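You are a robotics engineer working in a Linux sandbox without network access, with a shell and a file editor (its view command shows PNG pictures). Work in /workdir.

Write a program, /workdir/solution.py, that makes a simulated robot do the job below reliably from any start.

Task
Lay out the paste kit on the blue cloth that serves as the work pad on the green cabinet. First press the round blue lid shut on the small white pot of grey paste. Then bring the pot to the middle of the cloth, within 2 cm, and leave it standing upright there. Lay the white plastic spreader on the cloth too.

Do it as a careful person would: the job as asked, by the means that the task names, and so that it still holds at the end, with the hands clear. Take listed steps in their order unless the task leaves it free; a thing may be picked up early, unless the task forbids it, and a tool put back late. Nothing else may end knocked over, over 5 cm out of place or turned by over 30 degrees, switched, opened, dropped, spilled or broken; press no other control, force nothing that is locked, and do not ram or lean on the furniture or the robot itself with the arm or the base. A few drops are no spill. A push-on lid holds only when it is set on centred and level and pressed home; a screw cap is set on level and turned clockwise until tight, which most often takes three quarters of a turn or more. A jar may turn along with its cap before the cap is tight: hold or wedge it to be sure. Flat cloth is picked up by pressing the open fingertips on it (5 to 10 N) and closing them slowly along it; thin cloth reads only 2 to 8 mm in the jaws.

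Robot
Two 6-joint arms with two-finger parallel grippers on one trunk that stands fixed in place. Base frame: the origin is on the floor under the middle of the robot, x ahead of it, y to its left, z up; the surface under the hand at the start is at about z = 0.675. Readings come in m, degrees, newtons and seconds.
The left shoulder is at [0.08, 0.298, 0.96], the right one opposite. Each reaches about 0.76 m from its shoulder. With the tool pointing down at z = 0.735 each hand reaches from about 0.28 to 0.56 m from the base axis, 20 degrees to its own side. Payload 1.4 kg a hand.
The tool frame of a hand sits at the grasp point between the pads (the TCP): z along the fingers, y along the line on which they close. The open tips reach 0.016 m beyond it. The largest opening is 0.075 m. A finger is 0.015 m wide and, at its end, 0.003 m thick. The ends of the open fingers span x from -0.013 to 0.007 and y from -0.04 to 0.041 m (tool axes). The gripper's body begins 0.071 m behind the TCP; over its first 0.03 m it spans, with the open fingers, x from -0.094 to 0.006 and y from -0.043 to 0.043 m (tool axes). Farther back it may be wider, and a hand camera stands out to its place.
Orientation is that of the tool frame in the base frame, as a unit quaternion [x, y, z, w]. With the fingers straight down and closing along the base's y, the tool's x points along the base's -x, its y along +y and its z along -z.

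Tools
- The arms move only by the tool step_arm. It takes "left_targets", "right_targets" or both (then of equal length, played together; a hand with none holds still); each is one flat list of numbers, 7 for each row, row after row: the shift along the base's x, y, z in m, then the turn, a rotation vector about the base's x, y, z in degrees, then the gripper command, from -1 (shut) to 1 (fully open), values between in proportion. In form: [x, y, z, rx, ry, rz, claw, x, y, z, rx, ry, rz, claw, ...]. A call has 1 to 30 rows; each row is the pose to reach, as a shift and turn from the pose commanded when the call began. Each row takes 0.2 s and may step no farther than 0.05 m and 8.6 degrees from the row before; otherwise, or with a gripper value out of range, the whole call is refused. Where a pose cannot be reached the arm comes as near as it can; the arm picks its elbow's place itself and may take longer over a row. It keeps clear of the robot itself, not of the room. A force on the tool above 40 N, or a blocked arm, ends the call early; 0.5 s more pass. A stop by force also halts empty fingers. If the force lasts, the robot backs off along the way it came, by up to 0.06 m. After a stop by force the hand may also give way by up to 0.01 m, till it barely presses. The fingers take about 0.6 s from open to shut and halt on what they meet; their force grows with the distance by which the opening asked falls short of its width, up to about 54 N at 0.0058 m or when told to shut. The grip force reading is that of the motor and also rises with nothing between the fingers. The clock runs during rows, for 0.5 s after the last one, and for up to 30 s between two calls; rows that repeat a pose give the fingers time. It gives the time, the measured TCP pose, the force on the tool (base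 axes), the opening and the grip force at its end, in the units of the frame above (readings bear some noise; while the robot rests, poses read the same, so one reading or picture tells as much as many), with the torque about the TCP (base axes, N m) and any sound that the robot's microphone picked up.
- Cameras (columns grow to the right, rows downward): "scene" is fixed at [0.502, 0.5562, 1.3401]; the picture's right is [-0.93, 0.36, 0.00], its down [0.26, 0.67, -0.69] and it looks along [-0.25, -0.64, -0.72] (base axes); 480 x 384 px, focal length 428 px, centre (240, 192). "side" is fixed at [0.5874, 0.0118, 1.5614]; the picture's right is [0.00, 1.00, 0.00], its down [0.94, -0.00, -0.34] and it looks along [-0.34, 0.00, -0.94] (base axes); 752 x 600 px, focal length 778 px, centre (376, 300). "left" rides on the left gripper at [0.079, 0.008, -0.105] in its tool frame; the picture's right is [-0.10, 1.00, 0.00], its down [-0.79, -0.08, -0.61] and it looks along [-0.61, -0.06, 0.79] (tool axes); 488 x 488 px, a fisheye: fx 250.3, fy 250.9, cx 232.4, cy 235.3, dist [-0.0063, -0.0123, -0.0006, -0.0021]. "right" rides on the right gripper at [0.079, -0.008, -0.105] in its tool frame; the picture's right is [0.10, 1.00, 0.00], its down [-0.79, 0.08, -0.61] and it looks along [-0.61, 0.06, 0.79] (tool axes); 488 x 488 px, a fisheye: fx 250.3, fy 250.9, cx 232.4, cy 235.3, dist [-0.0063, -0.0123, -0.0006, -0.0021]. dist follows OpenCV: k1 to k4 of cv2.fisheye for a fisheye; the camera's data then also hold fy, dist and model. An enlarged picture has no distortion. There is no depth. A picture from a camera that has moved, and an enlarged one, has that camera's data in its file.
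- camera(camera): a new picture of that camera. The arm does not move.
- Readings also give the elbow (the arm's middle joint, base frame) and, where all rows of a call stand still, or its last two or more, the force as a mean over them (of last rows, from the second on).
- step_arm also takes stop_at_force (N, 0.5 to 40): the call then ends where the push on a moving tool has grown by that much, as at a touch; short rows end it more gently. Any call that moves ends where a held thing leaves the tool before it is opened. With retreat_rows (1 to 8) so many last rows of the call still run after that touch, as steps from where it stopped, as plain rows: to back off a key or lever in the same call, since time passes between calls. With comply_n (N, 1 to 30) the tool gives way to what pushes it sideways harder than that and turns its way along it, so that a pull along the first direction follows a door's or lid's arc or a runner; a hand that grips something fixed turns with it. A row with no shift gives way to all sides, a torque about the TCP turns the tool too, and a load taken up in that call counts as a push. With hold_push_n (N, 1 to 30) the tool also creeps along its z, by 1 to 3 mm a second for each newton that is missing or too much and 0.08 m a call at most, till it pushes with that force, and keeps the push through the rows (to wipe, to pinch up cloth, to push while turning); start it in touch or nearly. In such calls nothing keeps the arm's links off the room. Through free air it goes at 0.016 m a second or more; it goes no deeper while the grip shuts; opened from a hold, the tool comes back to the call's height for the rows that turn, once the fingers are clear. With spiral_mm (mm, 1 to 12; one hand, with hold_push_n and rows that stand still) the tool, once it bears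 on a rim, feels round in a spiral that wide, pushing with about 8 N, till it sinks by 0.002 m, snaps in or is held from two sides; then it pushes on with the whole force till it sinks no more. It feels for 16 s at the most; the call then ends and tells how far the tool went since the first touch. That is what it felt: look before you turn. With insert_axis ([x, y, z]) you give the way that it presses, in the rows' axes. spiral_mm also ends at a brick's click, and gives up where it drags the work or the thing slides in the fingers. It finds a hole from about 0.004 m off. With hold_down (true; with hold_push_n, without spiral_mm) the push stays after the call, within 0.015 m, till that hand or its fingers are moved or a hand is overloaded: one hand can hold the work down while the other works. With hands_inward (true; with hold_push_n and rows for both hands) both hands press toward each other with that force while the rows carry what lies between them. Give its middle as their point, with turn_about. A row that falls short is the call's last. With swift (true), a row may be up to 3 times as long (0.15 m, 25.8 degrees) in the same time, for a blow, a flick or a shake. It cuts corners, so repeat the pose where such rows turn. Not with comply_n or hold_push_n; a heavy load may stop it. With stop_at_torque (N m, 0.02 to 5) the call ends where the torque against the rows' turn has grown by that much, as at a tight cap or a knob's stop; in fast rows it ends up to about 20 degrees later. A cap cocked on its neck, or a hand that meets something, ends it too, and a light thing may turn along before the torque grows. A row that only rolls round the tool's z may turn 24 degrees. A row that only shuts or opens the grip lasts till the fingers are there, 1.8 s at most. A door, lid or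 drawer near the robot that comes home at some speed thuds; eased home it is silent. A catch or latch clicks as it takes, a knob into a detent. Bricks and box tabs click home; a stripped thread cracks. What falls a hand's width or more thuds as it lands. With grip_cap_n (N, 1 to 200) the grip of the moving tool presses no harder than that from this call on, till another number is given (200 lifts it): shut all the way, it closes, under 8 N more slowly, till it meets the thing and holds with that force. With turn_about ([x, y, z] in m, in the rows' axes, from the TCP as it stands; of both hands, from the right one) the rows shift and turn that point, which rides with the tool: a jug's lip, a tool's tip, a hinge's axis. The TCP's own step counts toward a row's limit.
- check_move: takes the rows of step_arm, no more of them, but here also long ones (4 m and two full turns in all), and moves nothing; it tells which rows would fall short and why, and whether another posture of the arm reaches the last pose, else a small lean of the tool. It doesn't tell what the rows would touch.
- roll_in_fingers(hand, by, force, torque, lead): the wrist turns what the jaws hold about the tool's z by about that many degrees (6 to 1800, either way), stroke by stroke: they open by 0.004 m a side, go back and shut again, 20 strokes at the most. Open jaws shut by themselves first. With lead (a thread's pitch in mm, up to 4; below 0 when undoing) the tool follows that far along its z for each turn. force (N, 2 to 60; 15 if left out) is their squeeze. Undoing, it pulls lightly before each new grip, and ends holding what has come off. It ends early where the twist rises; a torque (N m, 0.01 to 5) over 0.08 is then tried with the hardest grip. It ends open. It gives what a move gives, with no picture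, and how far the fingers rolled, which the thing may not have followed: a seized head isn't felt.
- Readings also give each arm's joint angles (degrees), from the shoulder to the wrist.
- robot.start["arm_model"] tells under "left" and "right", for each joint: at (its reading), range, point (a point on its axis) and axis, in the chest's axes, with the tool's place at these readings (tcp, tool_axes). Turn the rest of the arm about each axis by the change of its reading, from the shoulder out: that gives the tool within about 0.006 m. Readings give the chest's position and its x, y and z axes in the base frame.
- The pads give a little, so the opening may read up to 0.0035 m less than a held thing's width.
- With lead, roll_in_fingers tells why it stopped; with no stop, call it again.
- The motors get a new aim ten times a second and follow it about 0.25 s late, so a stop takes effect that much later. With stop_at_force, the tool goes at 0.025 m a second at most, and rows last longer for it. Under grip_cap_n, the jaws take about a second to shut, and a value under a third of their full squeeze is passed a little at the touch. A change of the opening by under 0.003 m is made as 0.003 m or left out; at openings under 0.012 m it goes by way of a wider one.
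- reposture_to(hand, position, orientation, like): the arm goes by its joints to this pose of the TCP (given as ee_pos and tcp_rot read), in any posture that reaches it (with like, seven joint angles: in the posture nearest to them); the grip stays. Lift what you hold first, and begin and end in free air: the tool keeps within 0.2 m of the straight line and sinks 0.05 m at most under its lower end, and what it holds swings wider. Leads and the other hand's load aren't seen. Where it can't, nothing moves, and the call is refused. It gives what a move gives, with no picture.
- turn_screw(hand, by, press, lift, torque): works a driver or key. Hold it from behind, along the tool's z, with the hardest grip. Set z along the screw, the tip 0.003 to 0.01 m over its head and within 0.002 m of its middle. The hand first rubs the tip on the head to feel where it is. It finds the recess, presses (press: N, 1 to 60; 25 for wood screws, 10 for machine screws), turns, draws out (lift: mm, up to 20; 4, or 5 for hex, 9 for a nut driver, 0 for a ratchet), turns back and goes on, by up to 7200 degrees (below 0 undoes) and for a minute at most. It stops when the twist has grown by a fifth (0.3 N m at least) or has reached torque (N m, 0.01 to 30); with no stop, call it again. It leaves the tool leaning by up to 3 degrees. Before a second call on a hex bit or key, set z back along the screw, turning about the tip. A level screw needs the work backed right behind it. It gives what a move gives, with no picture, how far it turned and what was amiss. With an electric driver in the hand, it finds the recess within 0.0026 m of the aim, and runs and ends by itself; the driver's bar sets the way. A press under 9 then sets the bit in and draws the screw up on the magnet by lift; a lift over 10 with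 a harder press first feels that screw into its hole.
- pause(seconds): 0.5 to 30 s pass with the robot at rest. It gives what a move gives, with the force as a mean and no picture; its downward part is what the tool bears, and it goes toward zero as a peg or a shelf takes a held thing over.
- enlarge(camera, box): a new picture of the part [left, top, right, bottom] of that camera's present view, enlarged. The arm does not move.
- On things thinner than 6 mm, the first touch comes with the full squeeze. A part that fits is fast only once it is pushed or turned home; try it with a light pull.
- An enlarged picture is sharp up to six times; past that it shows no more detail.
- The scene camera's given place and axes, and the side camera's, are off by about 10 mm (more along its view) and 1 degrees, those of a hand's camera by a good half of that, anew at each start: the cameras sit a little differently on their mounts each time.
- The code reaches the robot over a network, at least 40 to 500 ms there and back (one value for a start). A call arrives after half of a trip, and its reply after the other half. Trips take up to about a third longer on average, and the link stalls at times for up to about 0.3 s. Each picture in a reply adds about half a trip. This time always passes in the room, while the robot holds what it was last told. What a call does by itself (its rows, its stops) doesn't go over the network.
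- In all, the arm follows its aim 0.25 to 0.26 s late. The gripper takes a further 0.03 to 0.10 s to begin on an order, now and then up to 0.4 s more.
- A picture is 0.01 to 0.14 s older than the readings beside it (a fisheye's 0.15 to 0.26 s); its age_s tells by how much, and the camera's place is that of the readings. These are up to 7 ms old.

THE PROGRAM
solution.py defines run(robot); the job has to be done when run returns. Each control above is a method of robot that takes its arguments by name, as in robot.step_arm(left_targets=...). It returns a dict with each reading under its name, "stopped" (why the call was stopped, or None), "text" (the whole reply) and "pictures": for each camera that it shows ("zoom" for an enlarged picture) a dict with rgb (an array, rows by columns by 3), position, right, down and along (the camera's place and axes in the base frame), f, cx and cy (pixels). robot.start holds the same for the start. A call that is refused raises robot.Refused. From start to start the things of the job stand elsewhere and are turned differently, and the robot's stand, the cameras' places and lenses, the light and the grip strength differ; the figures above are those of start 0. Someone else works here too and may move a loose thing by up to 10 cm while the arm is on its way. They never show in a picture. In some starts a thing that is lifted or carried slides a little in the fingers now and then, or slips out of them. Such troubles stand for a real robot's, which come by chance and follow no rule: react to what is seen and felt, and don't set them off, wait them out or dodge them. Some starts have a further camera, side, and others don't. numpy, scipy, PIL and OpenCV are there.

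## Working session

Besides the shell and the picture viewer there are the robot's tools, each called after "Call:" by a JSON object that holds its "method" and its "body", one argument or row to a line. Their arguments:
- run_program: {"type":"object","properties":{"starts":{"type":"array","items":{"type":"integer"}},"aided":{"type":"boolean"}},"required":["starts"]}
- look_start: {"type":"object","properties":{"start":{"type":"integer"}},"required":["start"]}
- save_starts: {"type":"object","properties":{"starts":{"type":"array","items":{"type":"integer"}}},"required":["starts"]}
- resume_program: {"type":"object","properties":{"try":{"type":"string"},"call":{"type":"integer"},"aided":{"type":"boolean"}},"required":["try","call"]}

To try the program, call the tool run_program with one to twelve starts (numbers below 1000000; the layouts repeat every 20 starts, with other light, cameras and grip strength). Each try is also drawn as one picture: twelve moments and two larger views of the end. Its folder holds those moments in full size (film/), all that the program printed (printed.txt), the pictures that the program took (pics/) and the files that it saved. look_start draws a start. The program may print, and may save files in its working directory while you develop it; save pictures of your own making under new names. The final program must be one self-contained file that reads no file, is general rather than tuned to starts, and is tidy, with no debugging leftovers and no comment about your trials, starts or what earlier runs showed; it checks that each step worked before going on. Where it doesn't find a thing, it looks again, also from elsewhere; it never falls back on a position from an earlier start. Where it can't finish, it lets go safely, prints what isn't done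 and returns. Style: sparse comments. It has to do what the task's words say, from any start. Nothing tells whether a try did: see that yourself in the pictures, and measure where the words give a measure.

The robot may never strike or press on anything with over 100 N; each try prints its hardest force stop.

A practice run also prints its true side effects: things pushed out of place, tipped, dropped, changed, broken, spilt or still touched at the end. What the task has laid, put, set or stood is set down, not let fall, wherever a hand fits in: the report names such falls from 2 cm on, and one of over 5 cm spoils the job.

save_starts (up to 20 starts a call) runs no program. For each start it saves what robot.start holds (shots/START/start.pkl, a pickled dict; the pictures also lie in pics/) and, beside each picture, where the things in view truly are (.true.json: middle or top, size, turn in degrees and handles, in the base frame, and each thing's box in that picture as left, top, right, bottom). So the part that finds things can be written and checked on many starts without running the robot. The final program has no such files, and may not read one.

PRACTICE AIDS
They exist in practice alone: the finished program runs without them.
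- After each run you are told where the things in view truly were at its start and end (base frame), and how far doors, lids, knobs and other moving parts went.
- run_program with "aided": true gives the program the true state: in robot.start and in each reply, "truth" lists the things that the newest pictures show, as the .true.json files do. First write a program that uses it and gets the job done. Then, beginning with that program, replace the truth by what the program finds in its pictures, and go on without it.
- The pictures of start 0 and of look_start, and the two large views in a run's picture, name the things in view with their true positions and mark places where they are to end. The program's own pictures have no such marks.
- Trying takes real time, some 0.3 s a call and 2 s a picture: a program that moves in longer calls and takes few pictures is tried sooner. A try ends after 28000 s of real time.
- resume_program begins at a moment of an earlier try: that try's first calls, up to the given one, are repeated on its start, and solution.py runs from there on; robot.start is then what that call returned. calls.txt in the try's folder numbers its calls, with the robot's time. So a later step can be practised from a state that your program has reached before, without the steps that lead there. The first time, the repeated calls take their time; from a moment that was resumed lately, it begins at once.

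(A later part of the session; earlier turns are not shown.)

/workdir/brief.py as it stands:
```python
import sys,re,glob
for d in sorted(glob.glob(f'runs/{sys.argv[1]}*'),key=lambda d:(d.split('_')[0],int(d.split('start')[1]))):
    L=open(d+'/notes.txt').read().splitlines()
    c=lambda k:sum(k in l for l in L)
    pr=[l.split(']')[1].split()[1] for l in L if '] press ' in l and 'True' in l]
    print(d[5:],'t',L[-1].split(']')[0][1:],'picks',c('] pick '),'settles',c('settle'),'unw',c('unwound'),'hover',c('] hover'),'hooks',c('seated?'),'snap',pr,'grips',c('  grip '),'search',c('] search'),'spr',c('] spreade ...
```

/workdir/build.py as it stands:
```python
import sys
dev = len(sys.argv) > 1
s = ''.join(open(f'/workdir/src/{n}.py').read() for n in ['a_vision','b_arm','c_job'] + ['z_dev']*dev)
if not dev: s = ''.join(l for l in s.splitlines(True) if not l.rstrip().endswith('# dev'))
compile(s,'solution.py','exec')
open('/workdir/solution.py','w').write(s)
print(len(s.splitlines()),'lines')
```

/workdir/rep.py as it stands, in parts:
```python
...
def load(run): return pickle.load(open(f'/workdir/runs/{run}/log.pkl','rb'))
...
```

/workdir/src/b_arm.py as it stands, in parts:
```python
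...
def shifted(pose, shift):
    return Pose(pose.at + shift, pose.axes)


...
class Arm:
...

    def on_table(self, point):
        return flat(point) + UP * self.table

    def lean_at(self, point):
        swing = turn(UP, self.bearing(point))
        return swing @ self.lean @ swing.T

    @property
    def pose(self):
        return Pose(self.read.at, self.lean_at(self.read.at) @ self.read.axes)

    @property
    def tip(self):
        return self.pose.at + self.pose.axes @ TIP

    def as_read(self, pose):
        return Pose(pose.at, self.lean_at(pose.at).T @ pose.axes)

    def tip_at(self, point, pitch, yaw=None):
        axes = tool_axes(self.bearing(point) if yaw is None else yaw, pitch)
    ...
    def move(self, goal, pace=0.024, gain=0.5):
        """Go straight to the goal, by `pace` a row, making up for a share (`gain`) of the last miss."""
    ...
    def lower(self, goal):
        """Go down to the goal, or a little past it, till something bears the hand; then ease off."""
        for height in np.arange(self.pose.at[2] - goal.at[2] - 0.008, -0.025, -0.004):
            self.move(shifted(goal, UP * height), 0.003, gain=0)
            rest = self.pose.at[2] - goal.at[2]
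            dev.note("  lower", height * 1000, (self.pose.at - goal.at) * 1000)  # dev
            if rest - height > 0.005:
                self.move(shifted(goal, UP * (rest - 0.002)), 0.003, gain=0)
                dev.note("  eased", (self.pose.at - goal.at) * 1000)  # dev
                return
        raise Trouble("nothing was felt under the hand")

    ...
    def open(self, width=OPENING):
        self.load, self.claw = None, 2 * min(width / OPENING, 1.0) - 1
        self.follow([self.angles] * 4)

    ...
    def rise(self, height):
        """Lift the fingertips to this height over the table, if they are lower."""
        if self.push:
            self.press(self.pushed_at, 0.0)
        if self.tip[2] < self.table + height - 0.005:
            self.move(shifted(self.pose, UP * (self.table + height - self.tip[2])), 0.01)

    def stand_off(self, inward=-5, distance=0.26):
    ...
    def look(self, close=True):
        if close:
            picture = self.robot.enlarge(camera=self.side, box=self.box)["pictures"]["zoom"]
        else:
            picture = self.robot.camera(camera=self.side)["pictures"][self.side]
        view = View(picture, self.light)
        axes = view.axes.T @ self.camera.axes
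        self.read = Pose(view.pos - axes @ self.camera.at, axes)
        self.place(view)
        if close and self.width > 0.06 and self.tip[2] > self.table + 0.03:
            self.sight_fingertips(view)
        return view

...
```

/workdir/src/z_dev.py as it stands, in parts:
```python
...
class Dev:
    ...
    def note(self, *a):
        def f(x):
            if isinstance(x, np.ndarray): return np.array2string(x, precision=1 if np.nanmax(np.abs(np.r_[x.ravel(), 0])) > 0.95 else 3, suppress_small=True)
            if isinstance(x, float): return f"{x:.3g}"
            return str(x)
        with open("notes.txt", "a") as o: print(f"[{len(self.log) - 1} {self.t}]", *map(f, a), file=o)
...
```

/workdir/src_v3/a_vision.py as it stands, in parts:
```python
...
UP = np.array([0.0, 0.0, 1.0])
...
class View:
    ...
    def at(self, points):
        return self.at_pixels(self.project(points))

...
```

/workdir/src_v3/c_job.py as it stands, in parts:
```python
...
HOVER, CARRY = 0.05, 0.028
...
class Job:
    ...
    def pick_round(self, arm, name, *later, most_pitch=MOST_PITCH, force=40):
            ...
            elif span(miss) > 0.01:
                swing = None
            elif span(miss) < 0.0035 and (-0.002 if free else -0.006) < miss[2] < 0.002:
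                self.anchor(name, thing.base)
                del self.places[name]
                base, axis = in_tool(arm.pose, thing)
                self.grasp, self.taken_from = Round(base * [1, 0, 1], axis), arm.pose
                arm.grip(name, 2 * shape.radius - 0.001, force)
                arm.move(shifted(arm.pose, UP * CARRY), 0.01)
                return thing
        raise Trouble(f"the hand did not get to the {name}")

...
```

View /workdir/runs/018_start4/film.png

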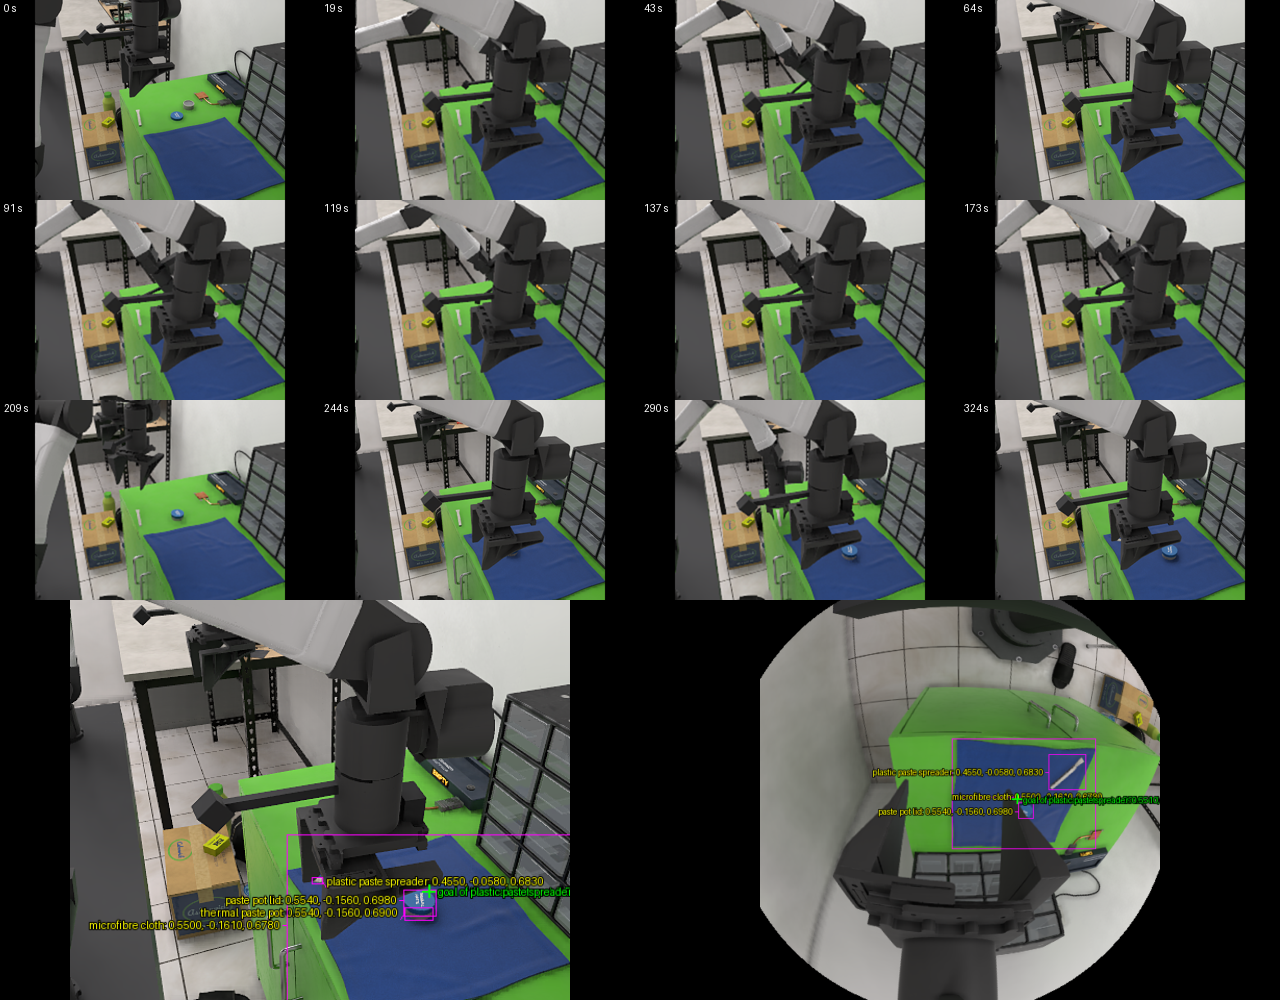

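```bash
cd /workdir && sed -n '/^\[110 /,/^\[124 /p' runs/018_start4/notes.txt | cut -c1-200; python3 - <<'E'
import pickle,numpy as np
L=pickle.load(open('runs/018_start4/log.pkl','rb'))
for i in range(106,124):
    n,k,r=L[i]
    rows=np.array(k.get('left_targets',[0]*7)).reshape(-1,7)
    t={x['name']:x for x in r.get('truth') or []}
    print(i,n,len(rows),np.round(rows[-1][:3]*1000,1),np.round(rows[-1][3:],1),r.get('left_ee_pos'),r.get('left_joint angles'),r.get('left_wrist_force'),r['stopped'],t.get('thermal paste pot',{}).get('centre'))
    ex=[l for l in r['text'].splitlines() if 'short' in l or 'reach' in l or 'limit' in l]
    if ex: print('    ',ex)
print(L[0][2]['arm_model']['left']['range'])
E
```

```text
[110 161.6]    !! ['heard: snap'] None
[110 161.6] press 9 True [ 5.8 -2.5  8.6] | true lid-pot [ 0  0 13] tilt 1 0 pot [0.637, 0.052, 0.685]
[113 164.9]   grasp [-0.28   0.144  0.109] [ 0.88  -0.501 -0.037] [0.793 0.793]
[113 164.9] follows? [-0.553  0.297  0.089] 0.958 | true lid-pot [ 0  0 13] tilt 2 2 pot [0.627, 0.057, 0.689]
[116 168.2]   grasp [-0.126  0.066  0.036] [-0.036 -0.151  0.007] [0.815 0.815]
[116 168.2]   measure pot [ 45.2 -18.1 -16.9] [-0.008  0.001] [0.688 0.   ] from near [-46.4  21.1  -5.1]
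[118 171.8]   lower 23.8 [ 4.6 -0.5 32.6]
[119 173.2]   eased [ 1.2  0.5 33.3]
[124 180.2]   tips [ 2.  -1.6  3.8] 1.76
106 step_arm 7 [ 8.8 -4.9 -0.2] [-0.2  0.1 -0.2 -1. ] [0.6209, 0.0628, 0.7139] [22.5, 66.4, 0.0, 77.3, -13.1, 88.5, 1.0] [-6.3, 1.8, 2.7] None [0.628, 0.056, 0.685]
107 step_arm 22 [10.2 -4.  -9.7] [ 6.3 14.7 -0.8 -1. ] [0.6347, 0.0564, 0.7086] [22.5, 81.9, 0.0, 36.9, 26.9, 88.3, 0.6] [3.5, -1.3, 0.0] None [0.637, 0.052, 0.685]
108 step_arm 3 [-15.9   6.2 -20.2] [ 1.5  3.5 -0.  -1. ] [0.6343, 0.0569, 0.7071] [22.4, 82.4, 0.0, 36.0, 27.6, 88.3, 0.4] [5.8, -2.7, 4.2] None [0.637, 0.052, 0.685]
109 enlarge 1 [0 0 0] [0 0 0 0] None None None None [0.637, 0.052, 0.685]
110 step_arm 5 [-33.8  13.3 -37.1] [ 2.9  7.  -0.1 -1. ] [0.6325, 0.0573, 0.7043] [22.5, 82.4, 0.0, 36.6, 27.3, 88.3, 0.4] [5.8, -2.5, 8.6] None [0.637, 0.052, 0.685]
111 step_arm 7 [ 49.7 -19.5  57.3] [ -4.4 -10.5   0.1  -1. ] [0.6342, 0.0569, 0.7064] [22.4, 82.4, 0.0, 36.2, 27.3, 88.3, 0.4] [-13.2, 4.8, 4.0] None [0.637, 0.052, 0.685]
112 step_arm 4 [ 4.  -2.3 32.8] [-0.4 -1.  -0.1 -1. ] [0.6254, 0.0605, 0.7119] [22.5, 80.5, 0.0, 38.1, 29.4, 88.3, 0.4] [2.7, -1.2, -4.6] None [0.627, 0.057, 0.689]
113 enlarge 1 [0 0 0] [0 0 0 0] None None None None [0.627, 0.057, 0.689]
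114 step_arm 2 [-4.6  1.2  3.4] [ 0.4  1.  -0.1 -1. ] [0.6242, 0.0606, 0.7201] [22.5, 79.4, 0.0, 38.2, 30.8, 88.3, 0.4] [7.3, -2.6, -2.8] None [0.626, 0.057, 0.697]
115 step_arm 8 [10.1 -1.4  7.4] [ -7.5 -17.9   1.3  -1. ] [0.632, 0.0586, 0.726] [22.4, 66.6, 0.0, 74.2, -11.2, 88.7, 1.3] [5.8, -2.3, -3.5] None [0.639, 0.052, 0.706]
116 enlarge 1 [0 0 0] [0 0 0 0] None None None None [0.639, 0.052, 0.706]
117 step_arm 8 [-101.7   11.2   -9.3] [ 7.8 16.6 -4.3 -1. ] [0.5354, 0.0703, 0.7235] [25.2, 55.8, 0.0, 87.3, 3.8, 88.3, 0.2] [8.2, -2.6, -5.5] None [0.539, 0.068, 0.701]
118 step_arm 3 [ -0.1   0.1 -13.1] [ 0.1  0.3  0.  -1. ] [0.5382, 0.0694, 0.7243] [25.2, 56.0, 0.0, 87.0, 3.3, 88.2, 0.1] [0.4, -0.1, 0.6] None [0.542, 0.066, 0.703]
119 step_arm 4 [ 0.1 -0.  15.7] [-0.1 -0.3  0.  -1. ] [0.5348, 0.0704, 0.725] [25.2, 55.5, 0.0, 87.3, 4.3, 88.2, 0.0] [3.9, -1.9, -3.1] None [0.538, 0.068, 0.703]
120 step_arm 3 [0. 0. 0.] [0.  0.  0.  0.8] [0.5348, 0.0711, 0.7244] [25.2, 55.6, 0.0, 87.2, 4.3, 88.3, 0.0] [0.9, 0.2, -1.0] None [0.54, 0.066, 0.685]
121 step_arm 6 [ 4.7  1.4 48.6] [-0.3 -0.6  0.3  0.8] [0.5383, 0.0705, 0.7738] [25.1, 49.3, 0.0, 86.6, 10.3, 88.2, -0.1] [0.1, 0.7, -3.4] None [0.54, 0.066, 0.685]
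122 step_arm 3 [0. 0. 0.] [0. 0. 0. 1.] [0.5385, 0.0704, 0.7742] [25.1, 49.3, 0.0, 86.5, 10.4, 88.2, -0.1] [-0.5, 1.0, -2.5] None [0.54, 0.066, 0.685]
123 step_arm 7 [132.9 -29.1 -35.8] [ -5.  -11.1   3.9   1. ] [0.6766, 0.0362, 0.7562] [22.8, 78.2, 0.0, 40.1, 13.9, 89.0, 0.8] [-10.4, 3.5, 2.6] None [0.54, 0.066, 0.685]
[[-148.0, 173.0], [-88.0, 118.0], [0.0, 0.0], [2.0, 175.0], [-88.0, 88.0], [2.0, 178.0], [-118.0, 118.0]]
```

```bash
cd /workdir && grep -h -B1 "eased" runs/01[12368]*/notes.txt | grep "lower" | python3 -c "
import sys,re,numpy as np
R=[]
for l in sys.stdin:
    v=[float(x) for x in re.findall(r'-?\d+\.?\d*(?:e-?\d+)?',l.split('lower')[1])]
    R.append((v[3],v[0]))
R=np.array(R); print(len(R)); print(np.sort(R[:,0])); 
"; grep -h "follows" runs/01[12368]*/notes.txt | sed 's/.*| true//' | awk '{print $NF}' | sort | uniq -c
```

```text
183
[-8.4   -6.8   -6.5   -6.4   -6.2   -5.9   -5.7   -5.7   -5.6   -5.4
 -5.3   -5.2   -5.1   -5.    -4.9   -4.8   -4.7   -4.6   -4.6   -4.6
 -4.4   -4.4   -4.3   -4.2   -4.    -3.3   -2.9   -2.5   -2.1   -1.6
 -1.5   -1.3   -1.3   -1.2   -1.2   -1.    -0.9   -0.9   -0.9   -0.675
 -0.621 -0.6   -0.6   -0.5   -0.5   -0.357 -0.25  -0.2   -0.2   -0.084
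  0.     0.     0.1    0.1    0.1    0.114  0.2    0.4    0.4    0.495
  0.5    0.51   0.6    0.6    0.8    0.864  1.     1.1    1.1    1.1
  1.1    1.1    1.2    1.3    1.3    1.3    1.3    1.4    1.4    1.4
  1.5    1.5    1.6    1.6    1.6    1.8    1.9    2.     2.     2.1
  2.1    2.2    2.2    2.2    2.2    2.2    2.3    2.3    2.3    2.4
  2.5    2.5    2.5    2.6    2.6    2.6    2.7    2.7    2.7    2.8
  2.9    2.9    3.     3.     3.     3.     3.1    3.1    3.1    3.2
  3.2    3.3    3.3    3.3    3.3    3.4    3.4    3.5    3.6    3.6
  3.6    3.6    3.6    3.6    3.7    3.7    3.7    3.7    3.8    3.9
  3.9    3.9    4.     4.1    4.1    4.2    4.3    4.4    4.4    4.6
  4.7    4.8    4.8    5.     5.     5.1    5.3    5.5    5.5    6.2
  6.4    6.5    6.7    7.2    8.2    8.3    8.6    8.8    9.2    9.4
  9.6    9.9   10.2   10.2   10.5   10.5   10.8   10.9   11.1   11.4
 11.5   12.7   32.6  ]
     11 0.685]
      1 0.689]
      2 0.694]
      2 0.695]
      2 0.698]
      3 0.699]
      1 0.701]
      5 0.702]
      4 0.703]
      4 0.704]
      7 0.705]
      6 0.706]
      6 0.707]
      6 0.708]
```

```bash
cd /workdir && cat > t14.py <<'E'
import pickle,numpy as np,glob,re,sys
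out=[]
for d in sorted(sum((glob.glob(f'runs/{p}*') for p in sys.argv[1:]),[])):
    N=open(d+'/notes.txt').read().splitlines()
    L=None
    for j,l in enumerate(N):
        if '  eased' in l:
            if L is None: L=pickle.load(open(d+'/log.pkl','rb'))
            i=int(l[1:].split()[0])
            v=[float(x) for x in re.findall(r'-?\d+\.?\d*(?:e-?\d+)?',N[j-1].split('lower')[1])]
            T=lambda i:{x['name']:x for x in L[i][2].get('truth') or []}
            a,b=T(i),T(min(i+2,len(L)-1))
            dz={n[-8:]:round((a[n]['centre'][2]-b[n]['centre'][2])*1000) for n in a if n in b and 'centre' in a[n] and abs(a[n]['centre'][2]-b[n]['centre'][2])>0.0015 and any(k in n for k in('pot','spreader'))}
            side='left' if 'left_targets' in L[i][1] else 'right'
            nsteps=0
            while '  lower' in N[j-1-nsteps]: nsteps+=1
            out.append((v[3],v[0],nsteps,d[5:],i,L[i][2][side+'_grip_width'],dz))
for o in sorted(out):
    if o[0]>5.5 or any(z>2 for z in o[-1].values()): print(o)
E
python3 t14.py 011 012 013 016 018
```

```text
(-8.4, -15.8, 6, '016_start8', 39, 0.0476, {' pot lid': 12})
(-4.6, -11.8, 5, '016_start3', 49, 0.0479, {' pot lid': 12})
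(-4.4, -12.0, 5, '016_start9', 47, 0.0477, {' pot lid': 12})
(6.2, -1.14, 2, '013_start51', 50, 0.0477, {})
(6.4, -0.456, 2, '011_start11', 197, 0.0478, {})
(6.5, 0.316, 2, '013_start41', 59, 0.0089, {})
(6.7, -1.52, 2, '012_start39', 68, 0.009, {})
(7.2, 0.96, 2, '012_start33', 98, 0.0089, {})
(8.2, 2.37, 1, '018_start6', 129, 0.0477, {})
(8.3, 2.94, 1, '012_start34', 32, 0.048, {'aste pot': 4, ' pot lid': 4})
(8.6, 2.79, 1, '012_start24', 36, 0.048, {'aste pot': 5, ' pot lid': 5})
(8.8, 2.99, 1, '018_start13', 118, 0.0476, {'aste pot': 4, ' pot lid': 4})
(9.2, 4.08, 1, '011_start4', 34, 0.048, {'aste pot': 5, ' pot lid': 5})
(9.4, 2.95, 1, '016_start8', 78, 0.0479, {'aste pot': 3, ' pot lid': 3})
(9.6, 4.28, 1, '013_start53', 35, 0.0477, {'aste pot': 5, ' pot lid': 6})
(9.9, 3.82, 1, '012_start11', 99, 0.0091, {'spreader': 17})
(10.2, 2.79, 1, '012_start17', 86, 0.009, {'spreader': 5})
(10.2, 4.48, 1, '016_start10', 51, 0.0478, {'aste pot': 5, ' pot lid': 5})
(10.5, 4.01, 1, '011_start17', 35, 0.0479, {'aste pot': 3, ' pot lid': 3})
(10.5, 5.19, 1, '013_start41', 34, 0.0477, {})
(10.8, 3.38, 1, '013_start47', 31, 0.0479, {'aste pot': 7, ' pot lid': 7})
(10.9, 5.06, 1, '012_start26', 87, 0.0477, {'aste pot': 3, ' pot lid': 3})
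(11.1, 3.81, 1, '012_start17', 35, 0.0479, {'aste pot': 4, ' pot lid': 4})
(11.4, 4.56, 1, '018_start6', 37, 0.042, {})
(11.5, 5.03, 1, '018_start4', 161, 0.048, {'aste pot': 6, ' pot lid': 7})
(12.7, 4.88, 1, '018_start10', 125, 0.0478, {'aste pot': 9, ' pot lid': 9})
(32.6, 23.8, 1, '018_start4', 119, 0.0477, {'aste pot': 18, ' pot lid': 18})
```

```bash
cd /workdir && python3 - <<'E'
p='src/b_arm.py'
s=open(p).read()
def rep(a,b,n=1):
    global s
    assert s.count(a)==n,(a,s.count(a))
    s=s.replace(a,b)
rep('''        for height in np.arange(self.pose.at[2] - goal.at[2] - 0.008, -0.025, -0.004):
            self.move(shifted(goal, UP * height), 0.003, gain=0)
            rest = self.pose.at[2] - goal.at[2]
''','''        rest = self.pose.at[2] - goal.at[2]
        for height in np.arange(rest - 0.008, -0.025, -0.004):
            self.move(shifted(goal, UP * height), 0.003, gain=0)
            before, rest = rest, self.pose.at[2] - goal.at[2]
''')
rep('''            if rest - height > 0.005:
''','''            if before - rest < 0.002 and rest - height > (0.005 if rest < 0.006 else 0.012):
''')
rep('''        if self.tip[2] < self.table + height - 0.005:
            self.move(shifted(self.pose, UP * (self.table + height - self.tip[2])), 0.01)
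''','''        goal = shifted(self.pose, UP * (height - self.height))
        for _ in range(4):
            if self.height < height - 0.006:
                self.move(goal, 0.01)
                dev.note("  rise", _ + 1, (self.height - height) * 1000)  # dev
''')
rep('''    def as_read(self, pose):''','''    @property
    def height(self):
        return self.tip[2] - self.table

    def as_read(self, pose):''')
rep("self.tip[2] > self.table + 0.03","self.height > 0.03")
open(p,'w').write(s)
p='src/c_job.py'
s=open(p).read()
rep("arm.move(shifted(arm.pose, UP * CARRY), 0.01)","arm.rise(arm.height + CARRY)",2)
open(p,'w').write(s)
E
grep -n "shifted(arm.pose, UP" src/c_job.py; python3 build.py dev
```

```text
206:        arm.move(shifted(arm.pose, UP * HOVER), 0.008)
1211 lines
```

Call:
{"method": "run_program", "body": {
  "starts": [4,10,34,47,11,17],
  "aided": true
}}

```text
start 4: the program ran to its end; ended at 270 s after 185 calls; force stops 0; side effects: none; picture: runs/019_start4/film.png
truly, at the start (base frame, m): thermal paste pot middle [0.611, 0.115, 0.685], turned 58.0 degrees; microfibre cloth middle [0.551, -0.161, 0.678], its own corners [[0.386, 0.008, 0.678], [0.383, -0.315, 0.679], [0.706, -0.323, 0.678], [0.708, 0.0, 0.68]], 100% lying open; plastic paste spreader middle [0.402, 0.115, 0.678], turned -101.0 degrees; paste pot lid middle [0.54, 0.07, 0.68], turned -90.0 degrees; copper heat sink middle [0.735, 0.141, 0.68], turned -90.0 degrees
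truly, at the end (base frame, m): thermal paste pot middle [0.55, -0.156, 0.69], turned 27.0 degrees; microfibre cloth middle [0.55, -0.161, 0.678], its own corners [[0.386, 0.008, 0.678], [0.383, -0.315, 0.679], [0.706, -0.323, 0.678], [0.708, -0.001, 0.68]], 100% lying open; plastic paste spreader middle [0.47, -0.047, 0.683], turned -37.0 degrees; paste pot lid middle [0.55, -0.156, 0.698], turned -113.0 degrees
truly, parts that move: charge button slides from 0 (shut) to 2 (open) mm: -0 at the start, -0 to -0 on the way, -0 at the end; third left small parts cabinet drawer slides from 0 (shut) to 125 (open) mm: 0 at the start, 0 to 0 on the way, 0 at the end; bottom left small parts cabinet drawer slides from 0 (shut) to 125 (open) mm: 0 at the start, 0 to 0 on the way, 0 at the end; second left small parts cabinet drawer slides from 0 (shut) to 125 (open) mm: 0 at the start, 0 to 0 on the way, 0 at the end; top left small parts cabinet drawer slides from 0 (shut) to 125 (open) mm: 0 at the start, 0 to 0 on the way, 0 at the end; bottom second small parts cabinet drawer slides from 0 (shut) to 125 (open) mm: 0 at the start, 0 to 0 on the way, 0 at the end; third second small parts cabinet drawer slides from 0 (shut) to 125 (open) mm: 0 at the start, 0 to 0 on the way, 0 at the end; second second small parts cabinet drawer slides from 0 (shut) to 125 (open) mm: 0 at the start, 0 to 0 on the way, 0 at the end
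Trouble: the pot had to be brought within reach
Done.

start 10: the program ran to its end; ended at 323 s after 222 calls; force stops 0; side effects: none; picture: runs/019_start10/film.png
truly, at the start (base frame, m): thermal paste pot middle [0.576, 0.174, 0.685], turned 85.0 degrees; microfibre cloth middle [0.501, -0.111, 0.678], its own corners [[0.336, 0.058, 0.678], [0.333, -0.265, 0.679], [0.656, -0.273, 0.678], [0.658, 0.05, 0.68]], 100% lying open; plastic paste spreader middle [0.378, 0.108, 0.678], turned -179.0 degrees; paste pot lid middle [0.49, 0.12, 0.68], turned -90.0 degrees
truly, at the end (base frame, m): thermal paste pot middle [0.496, -0.107, 0.69], turned 44.0 degrees; microfibre cloth middle [0.501, -0.111, 0.678], its own corners [[0.337, 0.059, 0.678], [0.333, -0.265, 0.679], [0.656, -0.273, 0.678], [0.658, 0.05, 0.68]], 100% lying open; plastic paste spreader middle [0.535, -0.042, 0.683], turned 143.0 degrees; paste pot lid middle [0.496, -0.107, 0.698], turned -111.0 degrees; top right small parts cabinet drawer middle [0.765, -0.336, 0.923], slid to 0.0 (shut 0.0, open 0.125); second right small parts cabinet drawer middle [0.765, -0.336, 0.85], slid to 0.0 (shut 0.0, open 0.125); top third small parts cabinet drawer middle [0.765, -0.239, 0.923], slid to 0.0 (shut 0.0, open 0.125)
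truly, parts that move: top right small parts cabinet drawer slides from 0 (shut) to 125 (open) mm: 0 at the start, 0 to 0 on the way, 0 at the end; second right small parts cabinet drawer slides from 0 (shut) to 125 (open) mm: 0 at the start, 0 to 0 on the way, 0 at the end; charge button slides from 0 (shut) to 2 (open) mm: -0 at the start, -0 to -0 on the way, -0 at the end; third left small parts cabinet drawer slides from 0 (shut) to 125 (open) mm: 0 at the start, 0 to 0 on the way, 0 at the end; bottom left small parts cabinet drawer slides from 0 (shut) to 125 (open) mm: 0 at the start, 0 to 0 on the way, 0 at the end; second left small parts cabinet drawer slides from 0 (shut) to 125 (open) mm: 0 at the start, 0 to 0 on the way, 0 at the end; top left small parts cabinet drawer slides from 0 (shut) to 125 (open) mm: 0 at the start, 0 to 0 on the way, 0 at the end; bottom second small parts cabinet drawer slides from 0 (shut) to 125 (open) mm: 0 at the start, 0 to 0 on the way, 0 at the end
Trouble: the pot had to be brought within reach
Trouble: the pot had to be brought within reach
Done.

start 34: the program ran to its end; ended at 132 s after 69 calls; force stops 0; side effects: none; picture: runs/019_start34/film.png
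truly, at the start (base frame, m): thermal paste pot middle [0.427, 0.219, 0.685], turned 34.0 degrees; microfibre cloth middle [0.451, -0.111, 0.678], its own corners [[0.286, 0.058, 0.678], [0.283, -0.265, 0.679], [0.606, -0.273, 0.678], [0.608, 0.05, 0.68]], 100% lying open; plastic paste spreader middle [0.307, 0.128, 0.678], turned -115.0 degrees; paste pot lid middle [0.44, 0.12, 0.68], turned -90.0 degrees; copper heat sink middle [0.635, 0.191, 0.68], turned -90.0 degrees; top left small parts cabinet drawer middle [0.715, -0.045, 0.923], slid to 0.0 (shut 0.0, open 0.125); top second small parts cabinet drawer middle [0.715, -0.142, 0.923], slid to 0.0 (shut 0.0, open 0.125); laptop processor middle [0.676, -0.142, 0.761], turned -90.0 degrees; wireless card middle [0.68, -0.045, 0.761], turned -90.0 degrees; second left small parts cabinet drawer middle [0.715, -0.045, 0.85], slid to 0.0 (shut 0.0, open 0.125); second second small parts cabinet drawer middle [0.715, -0.142, 0.85], slid to 0.0 (shut 0.0, open 0.125); top third small parts cabinet drawer middle [0.715, -0.239, 0.923], slid to 0.0 (shut 0.0, open 0.125); third left small parts cabinet drawer middle [0.715, -0.045, 0.777], slid to 0.0 (shut 0.0, open 0.125); third second small parts cabinet drawer middle [0.715, -0.142, 0.777], slid to 0.0 (shut 0.0, open 0.125); second third small parts cabinet drawer middle [0.715, -0.239, 0.85], slid to 0.0 (shut 0.0, open 0.125); wireless card middle [0.716, -0.045, 0.761], turned -90.0 degrees
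truly, at the end (base frame, m): thermal paste pot middle [0.453, -0.108, 0.69], turned 1.0 degrees; microfibre cloth middle [0.451, -0.111, 0.678], its own corners [[0.286, 0.059, 0.678], [0.283, -0.265, 0.679], [0.606, -0.273, 0.678], [0.608, 0.05, 0.68]], 100% lying open; plastic paste spreader middle [0.493, -0.036, 0.683], turned -42.0 degrees; paste pot lid middle [0.453, -0.108, 0.698], turned -109.0 degrees; top right small parts cabinet drawer middle [0.715, -0.336, 0.923], slid to 0.0 (shut 0.0, open 0.125); second right small parts cabinet drawer middle [0.715, -0.336, 0.85], slid to 0.0 (shut 0.0, open 0.125); top third small parts cabinet drawer middle [0.715, -0.239, 0.923], slid to 0.0 (shut 0.0, open 0.125); second third small parts cabinet drawer middle [0.715, -0.239, 0.85], slid to 0.0 (shut 0.0, open 0.125); third right small parts cabinet drawer middle [0.715, -0.336, 0.777], slid to 0.0 (shut 0.0, open 0.125); copper heat sink middle [0.635, 0.191, 0.68], turned -90.0 degrees; third third small parts cabinet drawer middle [0.715, -0.239, 0.777], slid to 0.0 (shut 0.0, open 0.125); top second small parts cabinet drawer middle [0.715, -0.142, 0.923], slid to 0.0 (shut 0.0, open 0.125); second second small parts cabinet drawer middle [0.715, -0.142, 0.85], slid to 0.0 (shut 0.0, open 0.125)
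truly, parts that move: top left small parts cabinet drawer slides from 0 (shut) to 125 (open) mm: 0 at the start, 0 to 0 on the way, 0 at the end; top second small parts cabinet drawer slides from 0 (shut) to 125 (open) mm: 0 at the start, 0 to 0 on the way, 0 at the end; second left small parts cabinet drawer slides from 0 (shut) to 125 (open) mm: 0 at the start, 0 to 0 on the way, 0 at the end; second second small parts cabinet drawer slides from 0 (shut) to 125 (open) mm: 0 at the start, 0 to 0 on the way, 0 at the end; top third small parts cabinet drawer slides from 0 (shut) to 125 (open) mm: 0 at the start, 0 to 0 on the way, 0 at the end; third left small parts cabinet drawer slides from 0 (shut) to 125 (open) mm: 0 at the start, 0 to 0 on the way, 0 at the end; third second small parts cabinet drawer slides from 0 (shut) to 125 (open) mm: 0 at the start, 0 to 0 on the way, 0 at the end; second third small parts cabinet drawer slides from 0 (shut) to 125 (open) mm: 0 at the start, 0 to 0 on the way, 0 at the end
Done.

start 47: the program ran to its end; ended at 123 s after 76 calls; force stops 0; side effects: none; picture: runs/019_start47/film.png
truly, at the start (base frame, m): thermal paste pot middle [0.519, 0.174, 0.685], turned -110.0 degrees; microfibre cloth middle [0.451, -0.111, 0.678], its own corners [[0.286, 0.058, 0.678], [0.283, -0.265, 0.679], [0.606, -0.273, 0.678], [0.608, 0.05, 0.68]], 100% lying open; plastic paste spreader middle [0.314, 0.151, 0.678], turned -152.0 degrees; paste pot lid middle [0.44, 0.12, 0.68], turned -90.0 degrees; laptop processor middle [0.676, -0.142, 0.761], turned -90.0 degrees; top second small parts cabinet drawer middle [0.715, -0.142, 0.923], slid to 0.0 (shut 0.0, open 0.125); second second small parts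 cabinet drawer middle [0.715, -0.142, 0.85], slid to 0.0 (shut 0.0, open 0.125); top third small parts cabinet drawer middle [0.715, -0.239, 0.923], slid to 0.0 (shut 0.0, open 0.125); top left small parts cabinet drawer middle [0.715, -0.045, 0.923], slid to 0.0 (shut 0.0, open 0.125); wireless card middle [0.68, -0.045, 0.761], turned -90.0 degrees; second third small parts cabinet drawer middle [0.715, -0.239, 0.85], slid to 0.0 (shut 0.0, open 0.125); second left small parts cabinet drawer middle [0.715, -0.045, 0.85], slid to 0.0 (shut 0.0, open 0.125); third second small parts cabinet drawer middle [0.715, -0.142, 0.777], slid to 0.0 (shut 0.0, open 0.125); laptop processor middle [0.716, -0.142, 0.761], turned -90.0 degrees; third third small parts cabinet drawer middle [0.715, -0.239, 0.777], slid to 0.0 (shut 0.0, open 0.125); third left small parts cabinet drawer middle [0.715, -0.045, 0.777], slid to 0.0 (shut 0.0, open 0.125)
truly, at the end (base frame, m): thermal paste pot middle [0.45, -0.11, 0.69], turned -142.0 degrees; microfibre cloth middle [0.451, -0.111, 0.678], its own corners [[0.286, 0.058, 0.678], [0.283, -0.265, 0.679], [0.606, -0.273, 0.678], [0.608, 0.05, 0.68]], 100% lying open; plastic paste spreader middle [0.498, -0.046, 0.683], turned 140.0 degrees; paste pot lid middle [0.451, -0.11, 0.698], turned -111.0 degrees; top right small parts cabinet drawer middle [0.715, -0.336, 0.923], slid to 0.0 (shut 0.0, open 0.125); second right small parts cabinet drawer middle [0.715, -0.336, 0.85], slid to 0.0 (shut 0.0, open 0.125); top third small parts cabinet drawer middle [0.715, -0.239, 0.923], slid to 0.0 (shut 0.0, open 0.125); second third small parts cabinet drawer middle [0.715, -0.239, 0.85], slid to 0.0 (shut 0.0, open 0.125); third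 right small parts cabinet drawer middle [0.715, -0.336, 0.777], slid to 0.0 (shut 0.0, open 0.125); copper heat sink middle [0.635, 0.191, 0.68], turned -90.0 degrees; third third small parts cabinet drawer middle [0.715, -0.239, 0.777], slid to 0.0 (shut 0.0, open 0.125); top second small parts cabinet drawer middle [0.715, -0.142, 0.923], slid to 0.0 (shut 0.0, open 0.125); second second small parts cabinet drawer middle [0.715, -0.142, 0.85], slid to 0.0 (shut 0.0, open 0.125)
truly, parts that move: top second small parts cabinet drawer slides from 0 (shut) to 125 (open) mm: 0 at the start, 0 to 0 on the way, 0 at the end; second second small parts cabinet drawer slides from 0 (shut) to 125 (open) mm: 0 at the start, 0 to 0 on the way, 0 at the end; top third small parts cabinet drawer slides from 0 (shut) to 125 (open) mm: 0 at the start, 0 to 0 on the way, 0 at the end; top left small parts cabinet drawer slides from 0 (shut) to 125 (open) mm: 0 at the start, 0 to 0 on the way, 0 at the end; second third small parts cabinet drawer slides from 0 (shut) to 125 (open) mm: 0 at the start, 0 to 0 on the way, 0 at the end; second left small parts cabinet drawer slides from 0 (shut) to 125 (open) mm: 0 at the start, 0 to 0 on the way, 0 at the end; third second small parts cabinet drawer slides from 0 (shut) to 125 (open) mm: 0 at the start, 0 to 0 on the way, 0 at the end; third third small parts cabinet drawer slides from 0 (shut) to 125 (open) mm: 0 at the start, 0 to 0 on the way, 0 at the end
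Done.

start 11: the program ran to its end; ended at 123 s after 77 calls; force stops 0; side effects: none; picture: runs/019_start11/film.png
truly, at the start (base frame, m): thermal paste pot middle [0.568, 0.16, 0.685], turned 49.0 degrees; microfibre cloth middle [0.501, -0.111, 0.678], its own corners [[0.336, 0.058, 0.678], [0.333, -0.265, 0.679], [0.656, -0.273, 0.678], [0.658, 0.05, 0.68]], 100% lying open; plastic paste spreader middle [0.395, 0.166, 0.678], turned -110.0 degrees; paste pot lid middle [0.49, 0.12, 0.68], turned -90.0 degrees; laptop processor middle [0.726, -0.142, 0.761], turned -90.0 degrees; top second small parts cabinet drawer middle [0.765, -0.142, 0.923], slid to 0.0 (shut 0.0, open 0.125); second second small parts cabinet drawer middle [0.765, -0.142, 0.85], slid to 0.0 (shut 0.0, open 0.125); top left small parts cabinet drawer middle [0.765, -0.045, 0.923], slid to 0.0 (shut 0.0, open 0.125); wireless card middle [0.73, -0.045, 0.761], turned -90.0 degrees; second left small parts cabinet drawer middle [0.765, -0.045, 0.85], slid to 0.0 (shut 0.0, open 0.125); top third small parts cabinet drawer middle [0.765, -0.239, 0.923], slid to 0.0 (shut 0.0, open 0.125); second third small parts cabinet drawer middle [0.765, -0.239, 0.85], slid to 0.0 (shut 0.0, open 0.125); third second small parts cabinet drawer middle [0.765, -0.142, 0.777], slid to 0.0 (shut 0.0, open 0.125); laptop processor middle [0.766, -0.142, 0.761], turned -90.0 degrees; third left small parts cabinet drawer middle [0.765, -0.045, 0.777], slid to 0.0 (shut 0.0, open 0.125); third third small parts cabinet drawer middle [0.765, -0.239, 0.777], slid to 0.0 (shut 0.0, open 0.125)
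truly, at the end (base frame, m): thermal paste pot middle [0.505, -0.104, 0.69], turned 19.0 degrees; microfibre cloth middle [0.501, -0.111, 0.678], its own corners [[0.336, 0.058, 0.678], [0.333, -0.265, 0.679], [0.656, -0.273, 0.678], [0.658, 0.05, 0.68]], 100% lying open; plastic paste spreader middle [0.421, -0.114, 0.683], turned -51.0 degrees; paste pot lid middle [0.505, -0.104, 0.698], turned -110.0 degrees; top right small parts cabinet drawer middle [0.765, -0.336, 0.923], slid to 0.0 (shut 0.0, open 0.125)
truly, parts that move: top second small parts cabinet drawer slides from 0 (shut) to 125 (open) mm: 0 at the start, 0 to 0 on the way, 0 at the end; second second small parts cabinet drawer slides from 0 (shut) to 125 (open) mm: 0 at the start, 0 to 0 on the way, 0 at the end; top left small parts cabinet drawer slides from 0 (shut) to 125 (open) mm: 0 at the start, 0 to 0 on the way, 0 at the end; second left small parts cabinet drawer slides from 0 (shut) to 125 (open) mm: 0 at the start, 0 to 0 on the way, 0 at the end; top third small parts cabinet drawer slides from 0 (shut) to 125 (open) mm: 0 at the start, 0 to 0 on the way, 0 at the end; second third small parts cabinet drawer slides from 0 (shut) to 125 (open) mm: 0 at the start, 0 to 0 on the way, 0 at the end; third second small parts cabinet drawer slides from 0 (shut) to 125 (open) mm: 0 at the start, 0 to 0 on the way, 0 at the end; third left small parts cabinet drawer slides from 0 (shut) to 125 (open) mm: 0 at the start, 0 to 0 on the way, 0 at the end
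Done.

start 17: the program ran to its end; ended at 123 s after 71 calls; force stops 0; side effects: none; picture: runs/019_start17/film.png
truly, at the start (base frame, m): thermal paste pot middle [0.535, 0.191, 0.685], turned 97.0 degrees; microfibre cloth middle [0.501, -0.111, 0.678], its own corners [[0.336, 0.058, 0.678], [0.333, -0.265, 0.679], [0.656, -0.273, 0.678], [0.658, 0.05, 0.68]], 100% lying open; plastic paste spreader middle [0.369, 0.153, 0.678], turned -75.0 degrees; paste pot lid middle [0.49, 0.12, 0.68], turned -90.0 degrees; laptop processor middle [0.726, -0.142, 0.761], turned -90.0 degrees; wireless card middle [0.73, -0.045, 0.761], turned -90.0 degrees; second second small parts cabinet drawer middle [0.765, -0.142, 0.85], slid to 0.0 (shut 0.0, open 0.125); top second small parts cabinet drawer middle [0.765, -0.142, 0.923], slid to 0.0 (shut 0.0, open 0.125); second third small parts cabinet drawer middle [0.765, -0.239, 0.85], slid to 0.0 (shut 0.0, open 0.125); third second small parts cabinet drawer middle [0.765, -0.142, 0.777], slid to 0.0 (shut 0.0, open 0.125); second left small parts cabinet drawer middle [0.765, -0.045, 0.85], slid to 0.0 (shut 0.0, open 0.125); top third small parts cabinet drawer middle [0.765, -0.239, 0.923], slid to 0.0 (shut 0.0, open 0.125); top left small parts cabinet drawer middle [0.765, -0.045, 0.923], slid to 0.0 (shut 0.0, open 0.125); third third small parts cabinet drawer middle [0.765, -0.239, 0.777], slid to 0.0 (shut 0.0, open 0.125); third left small parts cabinet drawer middle [0.765, -0.045, 0.777], slid to 0.0 (shut 0.0, open 0.125); wireless card middle [0.766, -0.045, 0.761], turned -90.0 degrees
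truly, at the end (base frame, m): thermal paste pot middle [0.504, -0.104, 0.69], turned 69.0 degrees; microfibre cloth middle [0.501, -0.111, 0.678], its own corners [[0.336, 0.058, 0.678], [0.333, -0.265, 0.679], [0.656, -0.273, 0.678], [0.658, 0.05, 0.68]], 100% lying open; plastic paste spreader middle [0.417, -0.124, 0.683], turned -50.0 degrees; paste pot lid middle [0.504, -0.104, 0.698], turned -110.0 degrees; top right small parts cabinet drawer middle [0.765, -0.336, 0.923], slid to 0.0 (shut 0.0, open 0.125); second right small parts cabinet drawer middle [0.765, -0.336, 0.85], slid to 0.0 (shut 0.0, open 0.125); top third small parts cabinet drawer middle [0.765, -0.239, 0.923], slid to 0.0 (shut 0.0, open 0.125)
truly, parts that move: second second small parts cabinet drawer slides from 0 (shut) to 125 (open) mm: 0 at the start, 0 to 0 on the way, 0 at the end; top second small parts cabinet drawer slides from 0 (shut) to 125 (open) mm: 0 at the start, 0 to 0 on the way, 0 at the end; second third small parts cabinet drawer slides from 0 (shut) to 125 (open) mm: 0 at the start, 0 to 0 on the way, 0 at the end; third second small parts cabinet drawer slides from 0 (shut) to 125 (open) mm: 0 at the start, 0 to 0 on the way, 0 at the end; second left small parts cabinet drawer slides from 0 (shut) to 125 (open) mm: 0 at the start, 0 to 0 on the way, 0 at the end; top third small parts cabinet drawer slides from 0 (shut) to 125 (open) mm: 0 at the start, 0 to 0 on the way, 0 at the end; top left small parts cabinet drawer slides from 0 (shut) to 125 (open) mm: 0 at the start, 0 to 0 on the way, 0 at the end; third third small parts cabinet drawer slides from 0 (shut) to 125 (open) mm: 0 at the start, 0 to 0 on the way, 0 at the end
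Done.
```

```bash
cd /workdir && python3 brief.py 019; python3 t14.py 019; grep -h "  rise" runs/019*/notes.txt | awk '{print $4}' | sort | uniq -c; grep -h "  rise [234]" runs/019*/notes.txt; grep -h "eased" runs/019*/notes.txt | cut -d']' -f2 | tr '\n' ';'; python3 - <<'E'
import pickle,glob,numpy as np
for d in sorted(glob.glob('/workdir/runs/019*')):
    L=pickle.load(open(d+'/log.pkl','rb'))
    N=open(d+'/notes.txt').read().splitlines()
    F=[]
    for j,l in enumerate(N):
        if '  eased' in l:
            i=int(l[1:].split()[0])-1
            side='left' if 'left_targets' in L[i][1] else 'right'
            F.append(L[i][2][side+'_wrist_force'][2])
    print(d,F)
E
```

```text
019_start4 t 185 270.0 picks 13 settles 31 unw 0 hover 2 hooks 1 snap ['9'] grips 7 search 5 spr 2 surv 8 notips 3 TROUBLE [' the pot had to be brought within reach'] []
019_start10 t 222 322.8 picks 14 settles 37 unw 2 hover 2 hooks 1 snap ['9'] grips 8 search 7 spr 2 surv 12 notips 4 TROUBLE [' the pot had to be brought within reach', ' the pot had to be brought within reach'] []
019_start11 t 77 122.6 picks 2 settles 14 unw 0 hover 2 hooks 1 snap ['12'] grips 2 search 4 spr 2 surv 6 notips 0 TROUBLE [] []
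019_start17 t 71 121.8 picks 2 settles 10 unw 0 hover 2 hooks 1 snap ['12'] grips 2 search 3 spr 2 surv 6 notips 0 TROUBLE [] []
019_start34 t 69 130.6 picks 2 settles 7 unw 0 hover 2 hooks 1 snap ['12'] grips 2 search 3 spr 3 surv 6 notips 2 TROUBLE [] []
019_start47 t 76 121.7 picks 2 settles 14 unw 0 hover 2 hooks 1 snap ['12'] grips 2 search 3 spr 2 surv 6 notips 0 TROUBLE [] []
(5.6, -4.79, 3, '019_start11', 38, 0.0478, {})
     44 1
      5 2
[82 123.4]   rise 2 -4.76
[68 116.5]   rise 2 2.36
[36 49.2]   rise 2 -4.88
[77 113.3]   rise 2 -5.33
[121 173.8]   rise 2 -4.69
   eased [ 1.4 -0.4  0.3;   eased [ 3.2 -1.4  4.1;   eased [ 1.7 -0.6  0.6;   eased [ 2.3 -0.7  2. ;   eased [ 3.8 -1.8  0.2;   eased [ 3.6 -0.5  1.1;   eased [ 1.  -2.3  3.9;   eased [-0.756  0.661  0.635;   eased [1.1 2.  3.7;   eased [ 3.7 -4.4  7.8;   eased [ 1.2 -0.5 -3.2;   eased [ 1.6 -3.2  6.2;   eased [-0.2 -0.9  6.1;   eased [ 1.4 -0.8 -1. ;   eased [ 2.4 -1.5  4.2;   eased [ 1.8 -2.7  4.5;   eased [ 1.1 -0.6  1.5;   eased [ 1.1 -1.2  4.9;   eased [ 0.9 -1.6 -0. ;   eased [ 3.8 -1.5  1.1;   eased [ 2.3 -2.2  0.5;   eased [ 4.4 -1.2  3.3;   eased [0.7 0.7 4.5;   eased [ 2.8  1.5 -2.4;   eased [0.6 0.9 2.6;   eased [ 1.  -1.1  4. ;   eased [ 0.6 -1.7  5.5;   eased [-0.4 -1.   0.8;   eased [ 3.1 -2.2  4. ;/workdir/runs/019_start10 [2.6, 3.0, 6.0, 1.4, 5.6, 5.4, 1.5, 7.9, 2.8]
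/workdir/runs/019_start11 [2.8, 8.3, 3.1]
/workdir/runs/019_start17 [2.4, 10.2, 2.6]
/workdir/runs/019_start34 [2.1, 11.4, 3.7]
/workdir/runs/019_start4 [3.1, 4.2, 4.1, 3.2, 1.4, 3.4, 7.0, 2.8]
/workdir/runs/019_start47 [2.7, 10.5, 2.8]
```

```bash
cd /workdir && sed -i 's/^FAR = .*/FAR = {}/' src/z_dev.py && python3 build.py dev
```

```text
1211 lines
```

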